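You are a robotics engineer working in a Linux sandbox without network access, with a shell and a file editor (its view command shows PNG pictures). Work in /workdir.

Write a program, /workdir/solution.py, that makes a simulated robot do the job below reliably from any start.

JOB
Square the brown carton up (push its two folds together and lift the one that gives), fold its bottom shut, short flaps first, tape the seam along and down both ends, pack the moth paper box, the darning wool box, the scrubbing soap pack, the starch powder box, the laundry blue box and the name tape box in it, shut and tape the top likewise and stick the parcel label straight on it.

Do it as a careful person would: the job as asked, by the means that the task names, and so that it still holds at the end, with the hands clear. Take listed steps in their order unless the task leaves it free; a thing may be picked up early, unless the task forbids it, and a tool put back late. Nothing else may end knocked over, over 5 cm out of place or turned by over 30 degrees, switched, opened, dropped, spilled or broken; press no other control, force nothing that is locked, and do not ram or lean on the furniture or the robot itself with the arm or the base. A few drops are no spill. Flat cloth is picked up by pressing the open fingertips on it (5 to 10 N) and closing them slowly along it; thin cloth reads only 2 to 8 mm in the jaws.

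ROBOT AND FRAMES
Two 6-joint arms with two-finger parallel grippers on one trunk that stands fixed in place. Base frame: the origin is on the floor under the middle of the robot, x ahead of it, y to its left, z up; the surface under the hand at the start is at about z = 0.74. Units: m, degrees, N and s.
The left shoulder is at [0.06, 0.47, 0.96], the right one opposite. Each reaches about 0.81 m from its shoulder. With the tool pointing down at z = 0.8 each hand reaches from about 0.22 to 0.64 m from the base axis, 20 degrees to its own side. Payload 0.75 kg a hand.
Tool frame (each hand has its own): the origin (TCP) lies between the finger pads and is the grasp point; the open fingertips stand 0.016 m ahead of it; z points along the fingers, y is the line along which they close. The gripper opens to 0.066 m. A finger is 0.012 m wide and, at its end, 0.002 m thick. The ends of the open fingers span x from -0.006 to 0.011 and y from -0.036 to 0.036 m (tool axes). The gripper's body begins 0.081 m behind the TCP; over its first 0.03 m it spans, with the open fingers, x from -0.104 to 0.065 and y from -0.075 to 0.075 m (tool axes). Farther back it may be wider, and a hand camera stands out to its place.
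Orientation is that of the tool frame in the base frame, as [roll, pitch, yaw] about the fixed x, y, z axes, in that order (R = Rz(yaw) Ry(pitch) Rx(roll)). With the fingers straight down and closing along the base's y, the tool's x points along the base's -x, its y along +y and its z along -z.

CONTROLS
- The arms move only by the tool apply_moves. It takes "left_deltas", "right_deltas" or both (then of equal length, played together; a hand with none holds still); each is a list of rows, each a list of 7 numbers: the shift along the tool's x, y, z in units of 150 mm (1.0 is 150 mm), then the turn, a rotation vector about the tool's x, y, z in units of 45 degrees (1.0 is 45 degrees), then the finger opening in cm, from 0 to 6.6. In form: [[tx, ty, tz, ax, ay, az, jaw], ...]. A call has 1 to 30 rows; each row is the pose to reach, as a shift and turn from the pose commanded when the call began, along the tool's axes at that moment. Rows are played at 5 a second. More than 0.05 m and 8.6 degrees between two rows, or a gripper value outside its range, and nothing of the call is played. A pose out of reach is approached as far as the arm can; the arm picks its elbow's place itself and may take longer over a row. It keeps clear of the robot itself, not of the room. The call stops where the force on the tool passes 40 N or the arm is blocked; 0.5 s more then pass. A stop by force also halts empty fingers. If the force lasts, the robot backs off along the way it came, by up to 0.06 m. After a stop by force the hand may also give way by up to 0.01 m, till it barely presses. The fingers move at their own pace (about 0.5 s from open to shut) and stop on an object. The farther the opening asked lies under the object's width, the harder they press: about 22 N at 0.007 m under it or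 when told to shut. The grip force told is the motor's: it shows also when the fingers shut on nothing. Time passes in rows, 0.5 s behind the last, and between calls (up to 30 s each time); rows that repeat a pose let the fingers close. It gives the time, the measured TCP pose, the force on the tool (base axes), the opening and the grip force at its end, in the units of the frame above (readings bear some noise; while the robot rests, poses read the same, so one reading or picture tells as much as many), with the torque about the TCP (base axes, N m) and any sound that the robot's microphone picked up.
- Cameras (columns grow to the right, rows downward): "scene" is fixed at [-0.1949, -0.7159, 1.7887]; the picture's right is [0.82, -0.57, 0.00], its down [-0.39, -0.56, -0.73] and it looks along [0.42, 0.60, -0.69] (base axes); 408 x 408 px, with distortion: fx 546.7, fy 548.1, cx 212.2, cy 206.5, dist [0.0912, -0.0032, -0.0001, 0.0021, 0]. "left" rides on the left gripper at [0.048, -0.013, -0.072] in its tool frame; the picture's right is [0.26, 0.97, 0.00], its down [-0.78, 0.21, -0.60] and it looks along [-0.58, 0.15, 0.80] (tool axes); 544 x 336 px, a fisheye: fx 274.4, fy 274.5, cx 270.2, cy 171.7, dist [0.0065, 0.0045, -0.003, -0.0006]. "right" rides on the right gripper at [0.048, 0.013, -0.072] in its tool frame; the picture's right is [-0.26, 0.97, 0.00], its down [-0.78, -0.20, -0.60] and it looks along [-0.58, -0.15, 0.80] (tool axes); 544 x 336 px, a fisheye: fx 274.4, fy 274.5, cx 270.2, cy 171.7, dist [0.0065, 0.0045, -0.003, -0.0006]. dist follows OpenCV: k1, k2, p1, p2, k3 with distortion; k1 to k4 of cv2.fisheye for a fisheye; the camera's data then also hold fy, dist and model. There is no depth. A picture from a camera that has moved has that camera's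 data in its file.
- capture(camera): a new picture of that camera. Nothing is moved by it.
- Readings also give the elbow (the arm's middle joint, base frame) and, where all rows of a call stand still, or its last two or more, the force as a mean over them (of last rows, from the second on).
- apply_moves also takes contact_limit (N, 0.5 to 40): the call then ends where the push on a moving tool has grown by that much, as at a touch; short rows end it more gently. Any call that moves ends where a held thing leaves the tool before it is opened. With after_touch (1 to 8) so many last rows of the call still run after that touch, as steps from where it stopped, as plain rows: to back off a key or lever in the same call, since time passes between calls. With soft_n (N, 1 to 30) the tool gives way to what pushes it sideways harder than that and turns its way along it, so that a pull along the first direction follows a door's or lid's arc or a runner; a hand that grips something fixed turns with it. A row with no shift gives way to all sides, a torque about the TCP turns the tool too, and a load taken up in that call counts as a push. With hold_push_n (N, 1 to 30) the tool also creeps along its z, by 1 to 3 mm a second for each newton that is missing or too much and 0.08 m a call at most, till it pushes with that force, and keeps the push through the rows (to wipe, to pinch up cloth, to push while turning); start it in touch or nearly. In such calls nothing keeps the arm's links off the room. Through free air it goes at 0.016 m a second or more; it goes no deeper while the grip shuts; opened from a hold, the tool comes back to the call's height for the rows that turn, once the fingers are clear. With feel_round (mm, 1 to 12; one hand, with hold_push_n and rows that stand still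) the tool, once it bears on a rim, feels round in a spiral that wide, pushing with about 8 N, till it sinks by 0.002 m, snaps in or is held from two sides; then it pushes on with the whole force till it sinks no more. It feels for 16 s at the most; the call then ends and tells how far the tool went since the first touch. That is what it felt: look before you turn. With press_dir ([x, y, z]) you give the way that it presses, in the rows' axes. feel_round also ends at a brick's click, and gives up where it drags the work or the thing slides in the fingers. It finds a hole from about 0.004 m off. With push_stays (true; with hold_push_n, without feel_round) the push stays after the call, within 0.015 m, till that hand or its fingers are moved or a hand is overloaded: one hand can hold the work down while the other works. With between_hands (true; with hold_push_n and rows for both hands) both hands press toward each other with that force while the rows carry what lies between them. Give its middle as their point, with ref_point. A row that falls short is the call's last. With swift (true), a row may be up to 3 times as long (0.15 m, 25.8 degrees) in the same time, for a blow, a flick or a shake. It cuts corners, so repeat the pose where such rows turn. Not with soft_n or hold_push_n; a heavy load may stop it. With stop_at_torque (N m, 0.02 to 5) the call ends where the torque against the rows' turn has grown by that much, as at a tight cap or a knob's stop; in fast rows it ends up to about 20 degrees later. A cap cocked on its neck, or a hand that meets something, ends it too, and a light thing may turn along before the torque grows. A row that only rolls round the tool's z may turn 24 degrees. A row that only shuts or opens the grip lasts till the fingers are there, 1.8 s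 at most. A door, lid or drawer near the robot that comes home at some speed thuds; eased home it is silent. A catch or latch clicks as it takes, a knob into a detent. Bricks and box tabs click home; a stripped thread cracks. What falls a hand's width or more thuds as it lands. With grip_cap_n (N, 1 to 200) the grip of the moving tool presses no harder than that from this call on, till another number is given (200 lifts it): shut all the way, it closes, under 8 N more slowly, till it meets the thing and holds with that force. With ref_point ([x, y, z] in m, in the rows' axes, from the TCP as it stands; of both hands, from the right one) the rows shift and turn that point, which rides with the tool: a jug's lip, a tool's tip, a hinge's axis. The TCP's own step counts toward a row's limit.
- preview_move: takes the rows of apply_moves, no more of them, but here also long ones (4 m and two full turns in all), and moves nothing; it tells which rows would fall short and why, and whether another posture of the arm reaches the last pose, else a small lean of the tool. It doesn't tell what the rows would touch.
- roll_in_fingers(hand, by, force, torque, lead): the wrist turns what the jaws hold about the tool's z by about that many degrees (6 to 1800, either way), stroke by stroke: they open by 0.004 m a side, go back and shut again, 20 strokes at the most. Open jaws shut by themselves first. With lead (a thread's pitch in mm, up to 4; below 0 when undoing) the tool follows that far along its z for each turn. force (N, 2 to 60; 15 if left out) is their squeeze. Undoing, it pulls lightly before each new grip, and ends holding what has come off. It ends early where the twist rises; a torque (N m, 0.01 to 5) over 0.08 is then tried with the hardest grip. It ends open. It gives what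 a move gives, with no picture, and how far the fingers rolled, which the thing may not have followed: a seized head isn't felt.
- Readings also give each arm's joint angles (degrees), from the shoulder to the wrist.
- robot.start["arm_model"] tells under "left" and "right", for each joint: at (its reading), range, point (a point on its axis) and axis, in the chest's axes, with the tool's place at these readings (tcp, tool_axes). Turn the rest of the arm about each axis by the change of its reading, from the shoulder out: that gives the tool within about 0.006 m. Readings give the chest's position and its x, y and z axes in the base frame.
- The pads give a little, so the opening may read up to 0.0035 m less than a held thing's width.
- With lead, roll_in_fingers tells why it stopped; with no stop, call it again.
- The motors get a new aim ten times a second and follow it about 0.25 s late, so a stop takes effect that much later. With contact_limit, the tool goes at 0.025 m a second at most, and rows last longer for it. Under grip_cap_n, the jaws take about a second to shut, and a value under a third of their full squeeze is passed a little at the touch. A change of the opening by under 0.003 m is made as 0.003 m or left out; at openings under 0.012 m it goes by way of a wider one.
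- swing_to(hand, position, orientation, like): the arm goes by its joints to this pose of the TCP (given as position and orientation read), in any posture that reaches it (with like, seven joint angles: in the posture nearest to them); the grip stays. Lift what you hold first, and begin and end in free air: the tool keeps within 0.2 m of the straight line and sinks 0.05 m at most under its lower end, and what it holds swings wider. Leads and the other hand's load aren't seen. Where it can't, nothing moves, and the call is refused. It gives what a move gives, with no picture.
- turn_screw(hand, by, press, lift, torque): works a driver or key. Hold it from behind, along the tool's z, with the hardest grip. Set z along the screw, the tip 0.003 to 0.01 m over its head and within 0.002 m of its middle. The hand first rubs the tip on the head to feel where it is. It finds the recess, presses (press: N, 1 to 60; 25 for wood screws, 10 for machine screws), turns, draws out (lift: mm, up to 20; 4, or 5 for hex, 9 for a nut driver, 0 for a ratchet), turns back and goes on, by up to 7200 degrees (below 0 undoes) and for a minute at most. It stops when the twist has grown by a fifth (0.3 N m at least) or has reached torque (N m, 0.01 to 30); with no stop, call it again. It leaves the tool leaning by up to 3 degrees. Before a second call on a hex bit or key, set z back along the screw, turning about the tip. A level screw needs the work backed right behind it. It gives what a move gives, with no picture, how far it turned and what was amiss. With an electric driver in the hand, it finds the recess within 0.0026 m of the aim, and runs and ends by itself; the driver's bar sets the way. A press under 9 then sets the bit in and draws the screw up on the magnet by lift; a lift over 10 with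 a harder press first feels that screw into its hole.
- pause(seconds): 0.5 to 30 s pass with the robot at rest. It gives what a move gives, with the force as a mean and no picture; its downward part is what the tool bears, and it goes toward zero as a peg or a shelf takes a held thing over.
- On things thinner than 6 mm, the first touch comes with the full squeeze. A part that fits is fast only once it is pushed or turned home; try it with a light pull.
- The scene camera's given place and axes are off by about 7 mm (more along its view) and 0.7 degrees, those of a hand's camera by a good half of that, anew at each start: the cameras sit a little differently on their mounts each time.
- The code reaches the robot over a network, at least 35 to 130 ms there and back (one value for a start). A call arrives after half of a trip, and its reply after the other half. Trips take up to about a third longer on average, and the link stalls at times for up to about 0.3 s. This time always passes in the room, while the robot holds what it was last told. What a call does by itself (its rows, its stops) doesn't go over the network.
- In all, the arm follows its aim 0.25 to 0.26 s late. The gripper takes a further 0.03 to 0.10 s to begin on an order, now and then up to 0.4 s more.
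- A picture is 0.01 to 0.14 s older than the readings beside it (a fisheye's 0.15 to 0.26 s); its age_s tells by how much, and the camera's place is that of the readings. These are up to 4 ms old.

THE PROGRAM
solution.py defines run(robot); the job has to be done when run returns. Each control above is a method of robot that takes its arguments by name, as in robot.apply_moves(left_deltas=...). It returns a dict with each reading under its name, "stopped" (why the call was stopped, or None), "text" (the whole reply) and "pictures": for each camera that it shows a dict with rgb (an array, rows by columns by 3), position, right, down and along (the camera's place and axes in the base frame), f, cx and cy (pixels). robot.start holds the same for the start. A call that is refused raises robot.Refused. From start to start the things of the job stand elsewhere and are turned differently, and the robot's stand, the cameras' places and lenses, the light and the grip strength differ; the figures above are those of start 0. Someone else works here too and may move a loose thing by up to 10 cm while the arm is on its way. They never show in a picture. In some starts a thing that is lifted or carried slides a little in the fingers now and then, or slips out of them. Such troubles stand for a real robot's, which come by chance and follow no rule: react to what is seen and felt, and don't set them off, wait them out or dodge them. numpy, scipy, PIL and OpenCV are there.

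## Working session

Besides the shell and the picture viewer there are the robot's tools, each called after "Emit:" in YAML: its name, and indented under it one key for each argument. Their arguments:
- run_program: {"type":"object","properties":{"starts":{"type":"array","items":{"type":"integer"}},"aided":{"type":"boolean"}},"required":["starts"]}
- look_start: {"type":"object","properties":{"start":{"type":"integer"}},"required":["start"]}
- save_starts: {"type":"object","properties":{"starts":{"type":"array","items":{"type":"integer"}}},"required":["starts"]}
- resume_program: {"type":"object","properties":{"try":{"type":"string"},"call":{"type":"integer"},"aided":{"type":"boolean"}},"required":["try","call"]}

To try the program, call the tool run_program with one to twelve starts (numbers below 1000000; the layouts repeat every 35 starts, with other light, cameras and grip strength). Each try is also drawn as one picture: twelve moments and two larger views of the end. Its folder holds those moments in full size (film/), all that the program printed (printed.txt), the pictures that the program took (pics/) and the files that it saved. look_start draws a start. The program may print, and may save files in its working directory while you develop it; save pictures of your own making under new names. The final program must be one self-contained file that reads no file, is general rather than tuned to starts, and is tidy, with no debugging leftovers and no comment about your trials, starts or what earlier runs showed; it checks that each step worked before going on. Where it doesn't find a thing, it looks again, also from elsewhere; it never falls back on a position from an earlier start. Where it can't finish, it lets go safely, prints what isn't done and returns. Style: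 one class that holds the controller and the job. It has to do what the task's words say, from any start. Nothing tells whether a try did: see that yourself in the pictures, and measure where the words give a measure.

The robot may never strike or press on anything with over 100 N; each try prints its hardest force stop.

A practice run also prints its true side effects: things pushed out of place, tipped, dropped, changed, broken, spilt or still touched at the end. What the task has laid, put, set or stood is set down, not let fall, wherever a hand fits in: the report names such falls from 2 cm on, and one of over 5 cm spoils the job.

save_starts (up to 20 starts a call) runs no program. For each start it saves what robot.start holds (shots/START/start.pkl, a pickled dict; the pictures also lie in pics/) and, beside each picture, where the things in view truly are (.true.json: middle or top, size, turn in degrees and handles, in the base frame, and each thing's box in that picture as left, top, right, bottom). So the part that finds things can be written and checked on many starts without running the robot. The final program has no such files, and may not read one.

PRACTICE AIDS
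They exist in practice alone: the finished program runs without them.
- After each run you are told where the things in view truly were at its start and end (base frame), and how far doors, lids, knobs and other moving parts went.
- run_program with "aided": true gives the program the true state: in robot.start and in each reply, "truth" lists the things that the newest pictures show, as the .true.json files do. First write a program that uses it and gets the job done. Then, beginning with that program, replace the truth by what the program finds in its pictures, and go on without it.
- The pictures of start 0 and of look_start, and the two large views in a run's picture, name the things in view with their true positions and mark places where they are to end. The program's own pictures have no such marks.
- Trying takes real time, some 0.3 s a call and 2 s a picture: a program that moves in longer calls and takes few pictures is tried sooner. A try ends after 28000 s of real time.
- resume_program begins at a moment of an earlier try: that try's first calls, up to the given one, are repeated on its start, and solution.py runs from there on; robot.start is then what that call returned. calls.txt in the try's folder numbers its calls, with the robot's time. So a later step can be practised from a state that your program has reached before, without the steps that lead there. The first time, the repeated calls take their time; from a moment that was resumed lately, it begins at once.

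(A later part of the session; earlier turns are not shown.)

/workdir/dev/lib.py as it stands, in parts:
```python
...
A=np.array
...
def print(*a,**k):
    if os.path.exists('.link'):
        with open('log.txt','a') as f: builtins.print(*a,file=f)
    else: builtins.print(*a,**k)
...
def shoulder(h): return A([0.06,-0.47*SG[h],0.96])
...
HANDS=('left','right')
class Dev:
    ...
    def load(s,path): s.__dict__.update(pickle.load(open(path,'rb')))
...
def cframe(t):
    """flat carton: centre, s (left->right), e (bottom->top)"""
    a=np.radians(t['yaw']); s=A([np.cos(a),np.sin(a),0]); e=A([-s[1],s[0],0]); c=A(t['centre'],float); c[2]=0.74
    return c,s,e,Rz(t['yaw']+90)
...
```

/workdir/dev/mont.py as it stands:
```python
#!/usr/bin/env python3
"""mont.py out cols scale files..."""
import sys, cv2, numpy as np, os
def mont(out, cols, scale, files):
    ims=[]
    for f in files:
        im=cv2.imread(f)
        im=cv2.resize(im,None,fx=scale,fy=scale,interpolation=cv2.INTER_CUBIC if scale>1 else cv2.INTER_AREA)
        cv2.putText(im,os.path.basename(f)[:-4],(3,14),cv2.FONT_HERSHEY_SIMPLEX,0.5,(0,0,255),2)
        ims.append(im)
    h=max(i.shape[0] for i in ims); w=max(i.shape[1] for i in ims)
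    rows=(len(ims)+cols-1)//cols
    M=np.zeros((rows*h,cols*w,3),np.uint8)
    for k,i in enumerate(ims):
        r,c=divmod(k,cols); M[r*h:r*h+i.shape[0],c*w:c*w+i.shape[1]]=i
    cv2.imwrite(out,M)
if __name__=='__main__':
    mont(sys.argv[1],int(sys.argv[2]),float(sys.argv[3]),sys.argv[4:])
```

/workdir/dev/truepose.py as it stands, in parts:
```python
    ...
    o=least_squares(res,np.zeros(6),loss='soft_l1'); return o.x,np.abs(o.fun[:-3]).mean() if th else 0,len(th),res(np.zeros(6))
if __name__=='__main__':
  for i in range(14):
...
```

```bash
cd /workdir; ls; ls runs | tail -5; wc -l dev/*.py
```

```text
dev
pics
runs
shots
solution.py
start0
tmp
025_start5
026_start5
027_start22
027_start36
027_start5
  243 dev/lib.py
   18 dev/mont.py
   23 dev/truepose.py
  284 total
```

```bash
cd /workdir; cat dev/lib.py; cat dev/mk.sh dev/last.sh
```

```text
import numpy as np, cv2, pickle, os, sys, json
from scipy.spatial.transform import Rotation as Rot
A=np.array
import builtins
def print(*a,**k):
    if os.path.exists('.link'):
        with open('log.txt','a') as f: builtins.print(*a,file=f)
    else: builtins.print(*a,**k)
def unit(v): v=A(v,float); return v/np.linalg.norm(v)
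def frame(z, y):
    z=unit(z); y=A(y,float); y=unit(y-z*(y@z))
    return np.column_stack([np.cross(y,z),y,z])
def framex(z,x):
    z=unit(z); x=A(x,float); x=unit(x-z*(x@z))
    return np.column_stack([x,np.cross(z,x),z])
def rot(axis,deg): return Rot.from_rotvec(unit(axis)*np.radians(deg)).as_matrix()
def Rx(d): return rot([1,0,0],d)
def Ry(d): return rot([0,1,0],d)
def Rz(d): return rot([0,0,1],d)
def rpy(R):
    import warnings
    with warnings.catch_warnings():
        warnings.simplefilter('ignore')
        return [float(v) for v in Rot.from_matrix(R).as_euler('xyz',degrees=True)]
def from_rpy(o): return Rot.from_euler('xyz',o,degrees=True).as_matrix()
def rv(R): return np.degrees(Rot.from_matrix(R).as_rotvec())
SG={'left':-1,'right':1}
L1,L2,L3,OFF=0.3059,0.3,0.2,11.31
LO=A([-175,-104,2,-175,-105,-175]); HI=A([175,70,178,175,126,175])
def shoulder(h): return A([0.06,-0.47*SG[h],0.96])
def fk(h,q,full=False):
    s=SG[h]; R1=Rz(s*q[0]); e=shoulder(h)+R1@Ry(q[1]+OFF)@A([0,0,L1])
    R3=R1@Ry(q[1]+q[2]); w=e+R3@A([0,0,L2]); R=R3@Rz(s*q[3])@Ry(q[4])@Rz(s*q[5])
    p=w+R[:,2]*L3
    return (p,R,e,w) if full else (p,R)
def ik(h,p,R):
    s=SG[h]; w=A(p)-R[:,2]*L3-shoulder(h); d=np.linalg.norm(w)
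    if d>L1+L2-1e-4 or d<0.05: return []
    q1=np.degrees(np.arctan2(w[1],w[0])); a=np.degrees(np.arctan2(np.hypot(w[0],w[1]),w[2]))
    b=np.degrees(np.arccos((L1*L1+d*d-L2*L2)/(2*L1*d))); c=np.degrees(np.arccos((L2*L2+d*d-L1*L1)/(2*L2*d)))
    q2=a-b-OFF; q3=a+c-q2
    M=(Rz(q1)@Ry(q2+q3)).T@R
    q5=np.degrees(np.arccos(np.clip(M[2,2],-1,1))); q4=np.degrees(np.arctan2(M[1,2],M[0,2])); q6=np.degrees(np.arctan2(M[2,1],-M[2,0]))
    wr=lambda x:(x+180)%360-180
    return [A([s*q1,q2,q3,s*q4,q5,s*q6]),A([s*q1,q2,q3,s*wr(q4+180),-q5,s*wr(q6+180)])]
def near(h,q0,p,R):
    sol=ik(h,p,R)
    if not sol: return None
    sol=[q0+(q-q0+180)%360-180 for q in sol]
    return min(sol,key=lambda q:np.abs(q-q0).sum())
def track(h,q0,poses):
    Q=[q0]
    for p,R in poses:
        q=near(h,Q[-1],p,R)
        if q is None: return None
        Q.append(q)
    return A(Q)
def margin(q): return float(min((q-LO).min(),(HI-q).min()))
def sag(h,q):
    p,R,e,w=fk(h,q,True); s=SG[h]; R1=Rz(s*q[0]); R3=R1@Ry(q[1]+q[2]); R4=R3@Rz(s*q[3]); g=A([0,0,-1.])
    t=lambda ax,v:ax@np.cross(v,g)
    y=R1[:,1]; z=R[:,2]; sh=shoulder(h)
    return A([0,0.86*t(y,e-sh)+2.06*t(y,w-sh)+0.25*t(y,z),1.74*t(y,w-e),0.41*t(s*R3[:,2],z),0.37*t(R4[:,1],z),0])
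KP=A([86,290,300,45,93,20.])
def jac(h,q):
    p,R,e,w=fk(h,q,True); s=SG[h]; R1=Rz(s*q[0]); R3=R1@Ry(q[1]+q[2]); R4=R3@Rz(s*q[3]); sh=shoulder(h)
    ax=[s*A([0,0,1.]),R1[:,1],R1[:,1],s*R3[:,2],R4[:,1],s*R[:,2]]; pt=[sh,sh,e,w,w,w]
    return np.vstack([np.column_stack([np.cross(a,p-o) for a,o in zip(ax,pt)]),np.column_stack(ax)])
def lead(h,p,R,F=(0,0,0)):
    sol=ik(h,p,R)
    if not sol: return A(p,float),R
    return fk(h,sol[0]-sag(h,sol[0])+np.degrees(jac(h,sol[0])[:3].T@A(F,float)/KP))
def project(pic,P):
    P=np.atleast_2d(P)-pic['position']; C=np.column_stack([P@pic['right'],P@pic['down'],P@pic['along']])
    k=pic['dist']
    if pic['model']=='fisheye':
        r=np.hypot(C[:,0],C[:,1])+1e-12; t=np.arctan2(r,C[:,2]); td=t*(1+k[0]*t**2+k[1]*t**4+k[2]*t**6+k[3]*t**8)
        x,y=C[:,0]/r*td,C[:,1]/r*td
    else:
        a,b=C[:,0]/C[:,2],C[:,1]/C[:,2]; r2=a*a+b*b; g=1+k[0]*r2+k[1]*r2**2+k[4]*r2**3
        x=a*g+2*k[2]*a*b+k[3]*(r2+2*a*a); y=b*g+k[2]*(r2+2*b*b)+2*k[3]*a*b
    return np.column_stack([pic['f']*x+pic['cx'],pic['fy']*y+pic['cy']])
def rays(pic,uv):
    uv=np.atleast_2d(uv).astype(float); x=(uv[:,0]-pic['cx'])/pic['f']; y=(uv[:,1]-pic['cy'])/pic['fy']; k=pic['dist']
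    if pic['model']=='fisheye':
        td=np.hypot(x,y)+1e-12; t=td.copy()
        for _ in range(8): t=td/(1+k[0]*t**2+k[1]*t**4+k[2]*t**6+k[3]*t**8)
        C=np.column_stack([x/td*np.sin(t),y/td*np.sin(t),np.cos(t)])
    else:
        a,b=x.copy(),y.copy()
        for _ in range(10):
            r2=a*a+b*b; g=1+k[0]*r2+k[1]*r2**2+k[4]*r2**3
            a,b=(x-2*k[2]*a*b-k[3]*(r2+2*a*a))/g,(y-k[2]*(r2+2*b*b)-2*k[3]*a*b)/g
        C=np.column_stack([a,b,np.ones_like(a)]); C/=np.linalg.norm(C,axis=1)[:,None]
    return C@np.vstack([pic['right'],pic['down'],pic['along']])
def onplane(pic,uv,z):
    d=rays(pic,uv); return pic['position']+d*((z-pic['position'][2])/d[:,2])[:,None]
def loadpic(path):
    p=json.load(open(path[:-4]+'.json'))
    for k in ['position','right','down','along','dist']: p[k]=A(p[k])
    p['rgb']=cv2.imread(path)[:,:,::-1].copy(); return p
def f3(v,n=3): return '['+' '.join(f'{x:.{n}f}' for x in v)+']'
HANDS=('left','right')
class Dev:
    def __init__(s,robot):
        s.robot=robot; s.r=robot.start; s.n=0; s.log=[]; s.T={}; s.bias={h:np.zeros(3) for h in HANDS}; s.F={h:np.zeros(3) for h in HANDS}
        s.des={h:s.pose(h) for h in HANDS}; s.cmd={h:lead(h,*s.pose(h)) for h in HANDS}; s.jaw={h:6.6 for h in HANDS}
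        s.note(robot.start)
    def note(s,r):
        for t in r.get('truth') or []: s.T[t['name']]=t
    def call(s,name,**kw):
        r=getattr(s.robot,name)(**kw); s.n+=1; s.note(r)
        if 'left_position' in r: s.r=r
        return r
    def save(s,name):
        pickle.dump({k:v for k,v in s.__dict__.items() if k not in('robot','r','log')},open(name+'.state','wb')); print('CHECKPOINT',name,'call',s.n)
    def load(s,path): s.__dict__.update(pickle.load(open(path,'rb')))
    def pose(s,h): return A(s.r[h+'_position']),from_rpy(s.r[h+'_orientation'])
    def q(s,h): return np.delete(A(s.r[h+'_joint angles']),2)
    def show(s,h,tag=''):
        p,R=s.pose(h); c,C=s.des[h]
        print(f"{s.n} {tag} {h[0].upper()} p{f3(p)} e{f3((p-c)*1000,0)} r{f3(rv(R@C.T),0)} F{f3(s.r[h+'_wrist_force'],0)} w{s.r[h+'_width']*1000:.1f}",(s.r['stopped'] or '')[:70], s.r.get('sound',''))
    def swing(s,h,p,R,flip=0):
        des=(A(p,float),R); p,R=lead(h,p,R); sol=ik(h,p,R); kw={}
        if sol: kw['like']=[float(v) for v in np.insert(sol[flip],2,0)]
        try: s.call('swing_to',hand=h,position=[float(v) for v in p],orientation=rpy(R),**kw)
        except s.robot.Refused as e: print('REFUSED swing',h,f3(p),e,sol and f3(sol[flip],0)); return False
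        s.cmd[h]=(A(p,float),R); s.des[h]=des; s.bias[h]=np.zeros(3); s.F[h]=np.zeros(3); return True
    def move(s,left=None,right=None,step=0.03,turn=7,tag='',quiet=False,**kw):
        """each: list of (p,R[,jaw]) waypoints; both lists of equal length"""
        W={h:w for h,w in (('left',left),('right',right)) if w is not None}
        for h in W:
            if isinstance(W[h],tuple): W[h]=[W[h]]
        n=len(next(iter(W.values()))); path={h:[] for h in W}; cur={h:(*s.des[h],s.jaw[h],s.F[h]) for h in W}
        for i in range(n):
            nxt={}
            for h in W:
                w=W[h][i]; nxt[h]=(cur[h][0] if w[0] is None else A(w[0],float),cur[h][1] if w[1] is None else w[1],w[2] if len(w)>2 and w[2] is not None else cur[h][2],A(w[3],float) if len(w)>3 else cur[h][3])
            k=max(1,*[int(np.ceil(max(np.linalg.norm(nxt[h][0]-cur[h][0])/step,np.linalg.norm(rv(cur[h][1].T@nxt[h][1]))/turn,np.linalg.norm(nxt[h][3]-cur[h][3])/3)-1e-6)) for h in W])
            for h in W:
                v=Rot.from_matrix(cur[h][1].T@nxt[h][1]).as_rotvec()
                for j in range(1,k+1):
                    path[h].append((cur[h][0]+(nxt[h][0]-cur[h][0])*j/k,cur[h][1]@Rot.from_rotvec(v*j/k).as_matrix(),nxt[h][2],cur[h][3]+(nxt[h][3]-cur[h][3])*j/k))
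            cur=nxt
        N=len(next(iter(path.values())))
        for h in W:
            Q=track(h,s.q(h),[(p,R) for p,R,j,F in path[h]])
            if Q is None or min(margin(q) for q in Q)<0 or np.abs(np.diff(Q,axis=0)).max()>35: print('IK WARN',h,tag,None if Q is None else [f3(q,0) for q in Q[::max(1,len(Q)//3)]])
        for a in range(0,N,30):
            args={}
            for h in W:
                c,C=s.cmd[h]
                args[h+'_deltas']=[[*map(float,C.T@(p-c)/0.15),*map(float,rv(C.T@R)/45),float(j)] for p,R,j in [(*lead(h,p+s.bias[h],R,F),j) for p,R,j,F in path[h][a:a+30]]]
            r=s.call('apply_moves',**args,**kw)
            for h in W:
                p,R,j,F=path[h][min(a+29,N-1)]; s.des[h]=(p,R); s.cmd[h]=lead(h,p+s.bias[h],R,F); s.jaw[h]=j; s.F[h]=F
            extra=[l for l in r['text'].split('\n') if not l.startswith(('time','left_','right_','chest','left joints allow','right joints allow'))]
            extra=[l for l in extra if not l.startswith(('stops so far','stopped in row'))]
            if extra: print('   >>',extra)
            if r['stopped']:
                for h in W: s.des[h]=s.pose(h); s.cmd[h]=lead(h,*s.pose(h)); s.bias[h]=np.zeros(3); s.F[h]=np.zeros(3)
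                break
            with open('data.pkl','ab') as f: pickle.dump((dict(s.cmd),{k:v for k,v in r.items() if k.startswith(('left_','right_'))}),f)
        if not quiet:
            for h in W: s.show(h,tag)
        return r['stopped']
    def settle(s,*hs,tol=0.0015,n=4,gain=1.0,tag='settle',mask=(1,1,1)):
        for i in range(n):
            err={h:(s.des[h][0]-s.pose(h)[0])*A(mask) for h in hs}; err={h:e for h,e in err.items() if np.linalg.norm(e)>tol}
            if not err: break
            for h,e in err.items(): s.bias[h]=np.clip(s.bias[h]+gain*e,-0.02,0.02)
            s.move(**{h:(None,None) for h in err},quiet=True)
        for h in hs: s.show(h,tag+str(i))
    def rel(s,h,d,**kw): return s.move(**{h:(s.des[h][0]+A(d),None)},**kw)
    def grip(s,h,j,n=4,**kw): return s.move(**{h:[(None,None,j)]*n},**kw)
    def pic(s,cam,name=None):
        r=s.call('capture',camera=cam); p=r['pictures'][cam]
        if name: cv2.imwrite(f'{name}.png',p['rgb'][:,:,::-1]); json.dump({k:(v.tolist() if hasattr(v,'tolist') else v) for k,v in p.items() if k!='rgb'}|{'truth':r.get('truth'),'read':{k:v for k,v in s.r.items() if k.startswith(('left_','right_'))}},open(name+'.json','w'))
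        s.last=r.get('truth') or []
        return p
    def carton(s,tag=''):
        o=[]
        for t in s.last:
            n=t['name']
            if n=='brown carton': o.append(f"C{f3(t['centre'])} yaw{t['yaw']} tilt{t['tilt']}")
            elif n.startswith('brown carton') and 'now' in t: o.append(''.join(w[:2] for w in n.split()[2:4])+f"={t['now']:.0f}")
            elif n=='brown carton inside': o.append('in'+f3(t['top'])+f" y{t['yaw']:.0f}")
            elif n=='red tape gun' and t['centre'][2]>0.772: o.append(f"G{f3(t['centre'])} yaw{t['yaw']} tilt{t['tilt']} h{t.get('handles')}")
        print('   T',tag,' '.join(sorted(o)))
    def snap(s,name,cams=('scene',)):
        for c in cams: s.pic(c,f'{s.n:03d}_{name}_{c[0]}'); 
        s.carton(name)
DOWN=frame([0,0,-1],[0,1,0])
def gunK(b=41):
    b=np.radians(b); u=A([-np.cos(b),0,np.sin(b)]); v=A([0,1.,0]); return np.column_stack([u,v,np.cross(u,v)])
def gunpose(roller,travel,alpha,b=41,L=0.192):
    """tool pose for a roller centre; alpha = angle of the handle from the travel direction (90 upright)"""
    t=unit(travel); up=A([0,0,1.]); a=np.radians(alpha)
    u=-(np.cos(a)*t+np.sin(a)*up); v=-np.sin(a)*t+np.cos(a)*up
    G=np.column_stack([u,v,np.cross(u,v)]); return A(roller)-u*L,G@gunK(b).T
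def cframe(t):
    """flat carton: centre, s (left->right), e (bottom->top)"""
    a=np.radians(t['yaw']); s=A([np.cos(a),np.sin(a),0]); e=A([-s[1],s[0],0]); c=A(t['centre'],float); c[2]=0.74
    return c,s,e,Rz(t['yaw']+90)
UP=A([0,0,1.])
def tip(p,R,off=(0.0025,0,0.016)): return A(p)-R@A(off)
def ang(d):
    a=[t['now'] if t['now']<90.5 and 'back' not in t['name'] else 180-t['now'] for t in d.last if t['name'].endswith('wall') and 'now' in t]
    return a[0] if a else -1
def ctrue(d):
    """carton frame from whatever truth is in view"""
    T={t['name']:t for t in d.last}
    if 'brown carton' in T: return cframe(T['brown carton'])
    return cframe(d.T['brown carton'])
def touch(d,h,depth=0.03,lim=5,dirn=(0,0,-1)):
    st=d.move(**{h:(d.des[h][0]+A(dirn)*depth,None)},step=0.004,contact_limit=lim,tag='touch')
    return d.pose(h)[0] if st else None
def square(d,zone=-0.02,h=0.0095,F=20,shift=0.08):
    c,s,e,Y=ctrue(d); RL=Y@Rx(-26)@Rz(-90)@DOWN; RR=Y@Rx(8)@DOWN; oL=(-0.003,0,0.016); oR=(0.0025,-0.033,0.016)
    L=c-0.12*s+zone*e; R=c+0.29*s+zone*e
    d.move(left=(None,None,0),quiet=True)
    d.swing('right',tip(R+0.012*s+0.1*UP,RR,oR),RR); d.swing('left',tip(L-0.012*s+0.1*UP,RL,oL),RL)
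    d.move(left=(tip(L-0.012*s+0.025*UP,RL,oL),RL),right=(tip(R+0.012*s+0.02*UP,RR,oR),RR),quiet=True); d.settle('left','right',tol=0.002,n=2,mask=(1,1,0))
    pl=touch(d,'left',0.04); pr=touch(d,'right',0.04)
    d.move(left=(pl,None,None,-UP*3),right=(pr+UP*h,None),step=0.005); d.settle('right',mask=(0,0,1),tol=0.001)
    d.move(right=(d.des['right'][0]-s*0.034,None),step=0.006)
    d.snap('a',['scene','right']); d.save('a')
    p0=d.pose('right')[0]; p0[2]=d.des['right'][0][2]
    d.move(left=(None,None,None,s*F*0.5-UP*3),right=(p0,None,None,-s*F)); p0[:2]=d.pose('right')[0][:2]
    rad=lambda t:s*np.cos(np.radians(t))+UP*np.sin(np.radians(t))
    t0=p0+RR@A(oR); tl=pl+RL@A(oL)
    arc=lambda t:t0+0.17*(rad(t)-rad(2))
    for t,f,lt,lz,sh,g,dn in [(8,F,0,-0.001,0,8,0),(14,F*.8,0,-0.001,0,8,0),(24,10,0,0.004,0,8,0),(35,6,0,0.012,0,8,1),(55,4,5,0.015,0.5,6,3),(75,3,10,0.02,1,3,4),(95,2,16,0.02,1,3,6)]:
        Rl=rot(e,-lt)@RL; Rr=Y@Rx(g)@DOWN; o=s*shift*sh
        d.move(left=(tip(tl+UP*lz+o,Rl,oL),Rl,None,s*f*0.7),right=(tip(arc(t)+o,Rr,oR),Rr,None,-s*f-UP*dn),step=0.008,turn=3); d.snap('t%d'%t)
    d.save('b')
    d.move(left=[(d.des['left'][0]-s*0.05+UP*0.03,None,None,(0,0,0)),(d.des['left'][0]-s*0.15+UP*0.2,None)],quiet=True)
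    d.move(right=[(tip(arc(t)+o,Rr,oR),Rr,None,-UP*6) for t in (105,115,122)],step=0.008); d.snap('t122')
    P=arc(122)+o
    for t in (140,155):
        P[2]=arc(t)[2]; d.move(right=(tip(P,Rr,oR),Rr,None,-UP*4),step=0.008); d.snap('t%d'%t)
    d.save('c')
    d.move(right=[(tip(P+0.17*(rad(t)-rad(155)),Rr,oR),Rr,None,(0,0,0)) for t in range(145,84,-10)],step=0.015); d.rel('right',UP*0.08+s*0.03); d.snap('e'); d.save('e')
#!/bin/bash
cat /workdir/dev/lib.py - > /workdir/solution.py
#!/bin/bash
# log and montage of the newest run's own pictures: last.sh cols scale [glob]
cd /workdir; R=runs/$(ls runs | sort | tail -1); echo $R; cut -c1-200 $R/log.txt | tail -${N:-60}; dev/mont.py tmp/m.png ${1:-4} ${2:-0.8} $(ls $R/${3:-[0-9]*}.png)
```

View /workdir/start0/pics/000_scene.png

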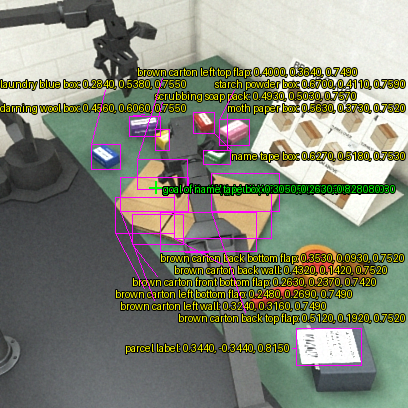

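```bash
cd /workdir; ls shots/5 shots/5/pics; python3 -c "
import json
for t in json.load(open('shots/5/pics/000_scene.true.json')): print(t)
" | cut -c1-400; ls tmp | head -50; cat tmp/f.py
```

```text
shots/5:
pics
start.pkl

shots/5/pics:
000_left.json
000_left.png
000_left.true.json
000_right.json
000_right.png
000_right.true.json
000_scene.json
000_scene.png
000_scene.true.json
time_s
things
a.py
cal_006_start36.pkl
cal_006_start6.pkl
f.py
k.py
m.png
v.png
import sys,glob; sys.path.insert(0,'/workdir/dev')
from lib import *
for f in sorted(glob.glob('runs/027*/rec.pkl')):
    rec=pickle.load(open(f,'rb')); print(f,len(rec))
    for h in HANDS:
        E=[];D=[];S=[];T=[]
        for c0,c1,q0,r in rec:
            q=np.delete(A(r[h+'_joint angles']),2); qc=near(h,q,*c1[h]); 
            if qc is None: continue
            E.append(q-qc); D.append(q-q0[h]); S.append(sag(h,q)); T.append(-jac(h,q).T@np.r_[r[h+'_wrist_force'],r[h+'_moment']])
        E,D,S,T=map(A,(E,D,S,T)); o=''
        for j in range(6):
            m=np.abs(D[:,j])>0.8; sg=np.sign(D[m,j]); X=np.column_stack([np.ones(m.sum()),S[m,j],-sg,-sg*np.abs(S[m,j])]); b=np.linalg.lstsq(X,E[m,j],rcond=None)[0]
            res=E[m,j]-X@b; X2=np.column_stack([np.ones(len(E)),S[:,j],T[:,j]]); k=np.linalg.lstsq(X2,E[:,j],rcond=None)[0]
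            print(f'  {h[0]} j{j+1} off {b[0]:5.2f} sag x{b[1]:5.2f} fr {b[2]:5.2f}+{b[3]:5.2f}*|sag|  res {res.std():.2f} (mean|sag| {np.abs(S[:,j]).mean():.2f}) | K {-57.3/k[2]:.0f} sag x{k[1]:.2f} off {k[0]:.2f} res {(E[:,j]-X2@k).std():.2f}')
```

```bash
cd /workdir; cat > dev/lay.py <<'E'
import sys; sys.path.insert(0,'/workdir/dev')
from lib import *
def things(n):
    T={}
    for c in ('scene','left','right'):
        for t in json.load(open(f'/workdir/shots/{n}/pics/000_{c}.true.json'))['things']: T[t['name']]=t
    return T
if __name__=='__main__':
    W=300; img=np.full((5*W,7*W,3),255,np.uint8)
    for n in range(35):
        T=things(n); ox,oy=(n%7)*W,(n//7)*W
        px=lambda p:(int(ox+W/2-p[1]*200),int(oy+W-40-p[0]*200*1.0))
        def box(c,L,Wd,yaw,col):
            a=np.radians(yaw); u=A([np.cos(a),np.sin(a)]); v=A([-u[1],u[0]]); c=A(c[:2])
            cv2.polylines(img,[A([px(c+i*u*L/2+j*v*Wd/2) for i,j in((1,1),(1,-1),(-1,-1),(-1,1))])],True,col,1,cv2.LINE_AA)
        for h in HANDS: cv2.circle(img,px(shoulder(h)),4,(0,0,0),-1); cv2.ellipse(img,px(shoulder(h)),(118,118),0,180,360,(210,210,210),1)
        for k,t in T.items():
            if k=='brown carton': c,s,e,Y=cframe(t); box(c+0.085*s,0.41,0.272,t['yaw'],(0,100,200))
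            elif k.startswith('brown') or k.startswith('goal'): continue
            elif 'size' in t and 'centre' in t: box(t['centre'],t['size'][0],t['size'][1],t['yaw'],(0,0,255) if 'gun' in k else (200,0,0))
        cv2.putText(img,str(n),(ox+5,oy+60),0,0.6,(0,0,0))
    cv2.imwrite('/workdir/tmp/v.png',img)
    for k,t in things(5).items(): print({a:b for a,b in t.items() if a not in('box',)})
E
python3 dev/lay.py | cut -c1-330
```

```text
{'name': 'brown carton', 'centre': [0.403, 0.074, 0.742], 'size': [0.24, 0.101, 0.004], 'yaw': -79.0, 'tilt': 0, 'foot_top_z': [0.74, 0.743]}
{'name': 'moth paper box', 'centre': [0.477, 0.498, 0.752], 'size': [0.09, 0.054, 0.024], 'yaw': 127.0, 'tilt': 0, 'foot_top_z': [0.74, 0.764]}
{'name': 'brown carton inside', 'top': [0.359, 0.066, 0.828], 'size': [0.228, 0.158], 'yaw': -79.0}
{'name': 'darning wool box', 'centre': [0.687, 0.393, 0.755], 'size': [0.088, 0.05, 0.03], 'yaw': 31.0, 'tilt': 0, 'foot_top_z': [0.74, 0.77]}
{'name': 'scrubbing soap pack', 'centre': [0.443, 0.347, 0.757], 'size': [0.085, 0.052, 0.034], 'yaw': 75.0, 'tilt': 0, 'foot_top_z': [0.74, 0.774]}
{'name': 'starch powder box', 'centre': [0.604, 0.106, 0.759], 'size': [0.08, 0.05, 0.038], 'yaw': -163.0, 'tilt': 0, 'foot_top_z': [0.74, 0.778]}
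{'name': 'laundry blue box', 'centre': [0.366, 0.48, 0.755], 'size': [0.075, 0.048, 0.03], 'yaw': -98.0, 'tilt': 0, 'foot_top_z': [0.74, 0.77]}
{'name': 'name tape box', 'centre': [0.585, 0.244, 0.753], 'size': [0.07, 0.042, 0.026], 'yaw': 147.0, 'tilt': 0, 'foot_top_z': [0.74, 0.766]}
{'name': 'parcel label', 'centre': [0.446, -0.499, 0.815], 'size': [0.076, 0.114, 0.0], 'yaw': -71.0, 'tilt': 0, 'foot_top_z': [0.814, 0.816]}
{'name': 'brown carton front bottom flap', 'centre': [0.311, 0.057, 0.742], 'handles': [[0.269, 0.089, 0.742]], 'moves': 'turns', 'axis': [-0.18, 0.98, 0.0], 'pivot': [0.353, 0.065, 0.742], 'now': 0.0, 'shut_open': [90.0, 0.0]}
{'name': 'brown carton left bottom flap', 'centre': [0.308, 0.092, 0.749], 'handles': [[0.279, 0.059, 0.75]], 'moves': 'turns', 'axis': [0.18, -0.98, 0.03], 'pivot': [0.351, 0.1, 0.749], 'now': 0.0, 'shut_open': [90.0, 0.0]}
{'name': 'brown carton back bottom flap', 'centre': [0.342, -0.11, 0.752], 'handles': [[0.315, -0.155, 0.752]], 'moves': 'turns', 'axis': [0.18, -0.98, 0.0], 'pivot': [0.384, -0.102, 0.752], 'now': 0.0, 'shut_open': [90.0, 0.0]}
{'name': 'brown carton left wall', 'centre': [0.396, 0.109, 0.749], 'moves': 'turns', 'axis': [-0.98, -0.18, 0.0], 'pivot': [0.412, 0.025, 0.75], 'now': 2.0, 'shut_open': [90.0, 0.0]}
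{'name': 'brown carton back wall', 'centre': [0.434, -0.093, 0.752], 'moves': 'turns', 'axis': [-0.98, -0.18, 0.0], 'pivot': [0.456, -0.211, 0.75], 'now': 178.0, 'shut_open': [90.0, 0.0]}
{'name': 'brown carton left top flap', 'centre': [0.485, 0.125, 0.749], 'handles': [[0.519, 0.132, 0.749]], 'moves': 'turns', 'axis': [-0.18, 0.98, -0.03], 'pivot': [0.442, 0.117, 0.749], 'now': 0.0, 'shut_open': [90.0, 0.0]}
{'name': 'brown carton front top flap', 'centre': [0.495, 0.092, 0.742], 'handles': [[0.529, 0.098, 0.742]], 'moves': 'turns', 'axis': [0.18, -0.98, 0.0], 'pivot': [0.453, 0.084, 0.742], 'now': 0.0, 'shut_open': [90.0, 0.0]}
```

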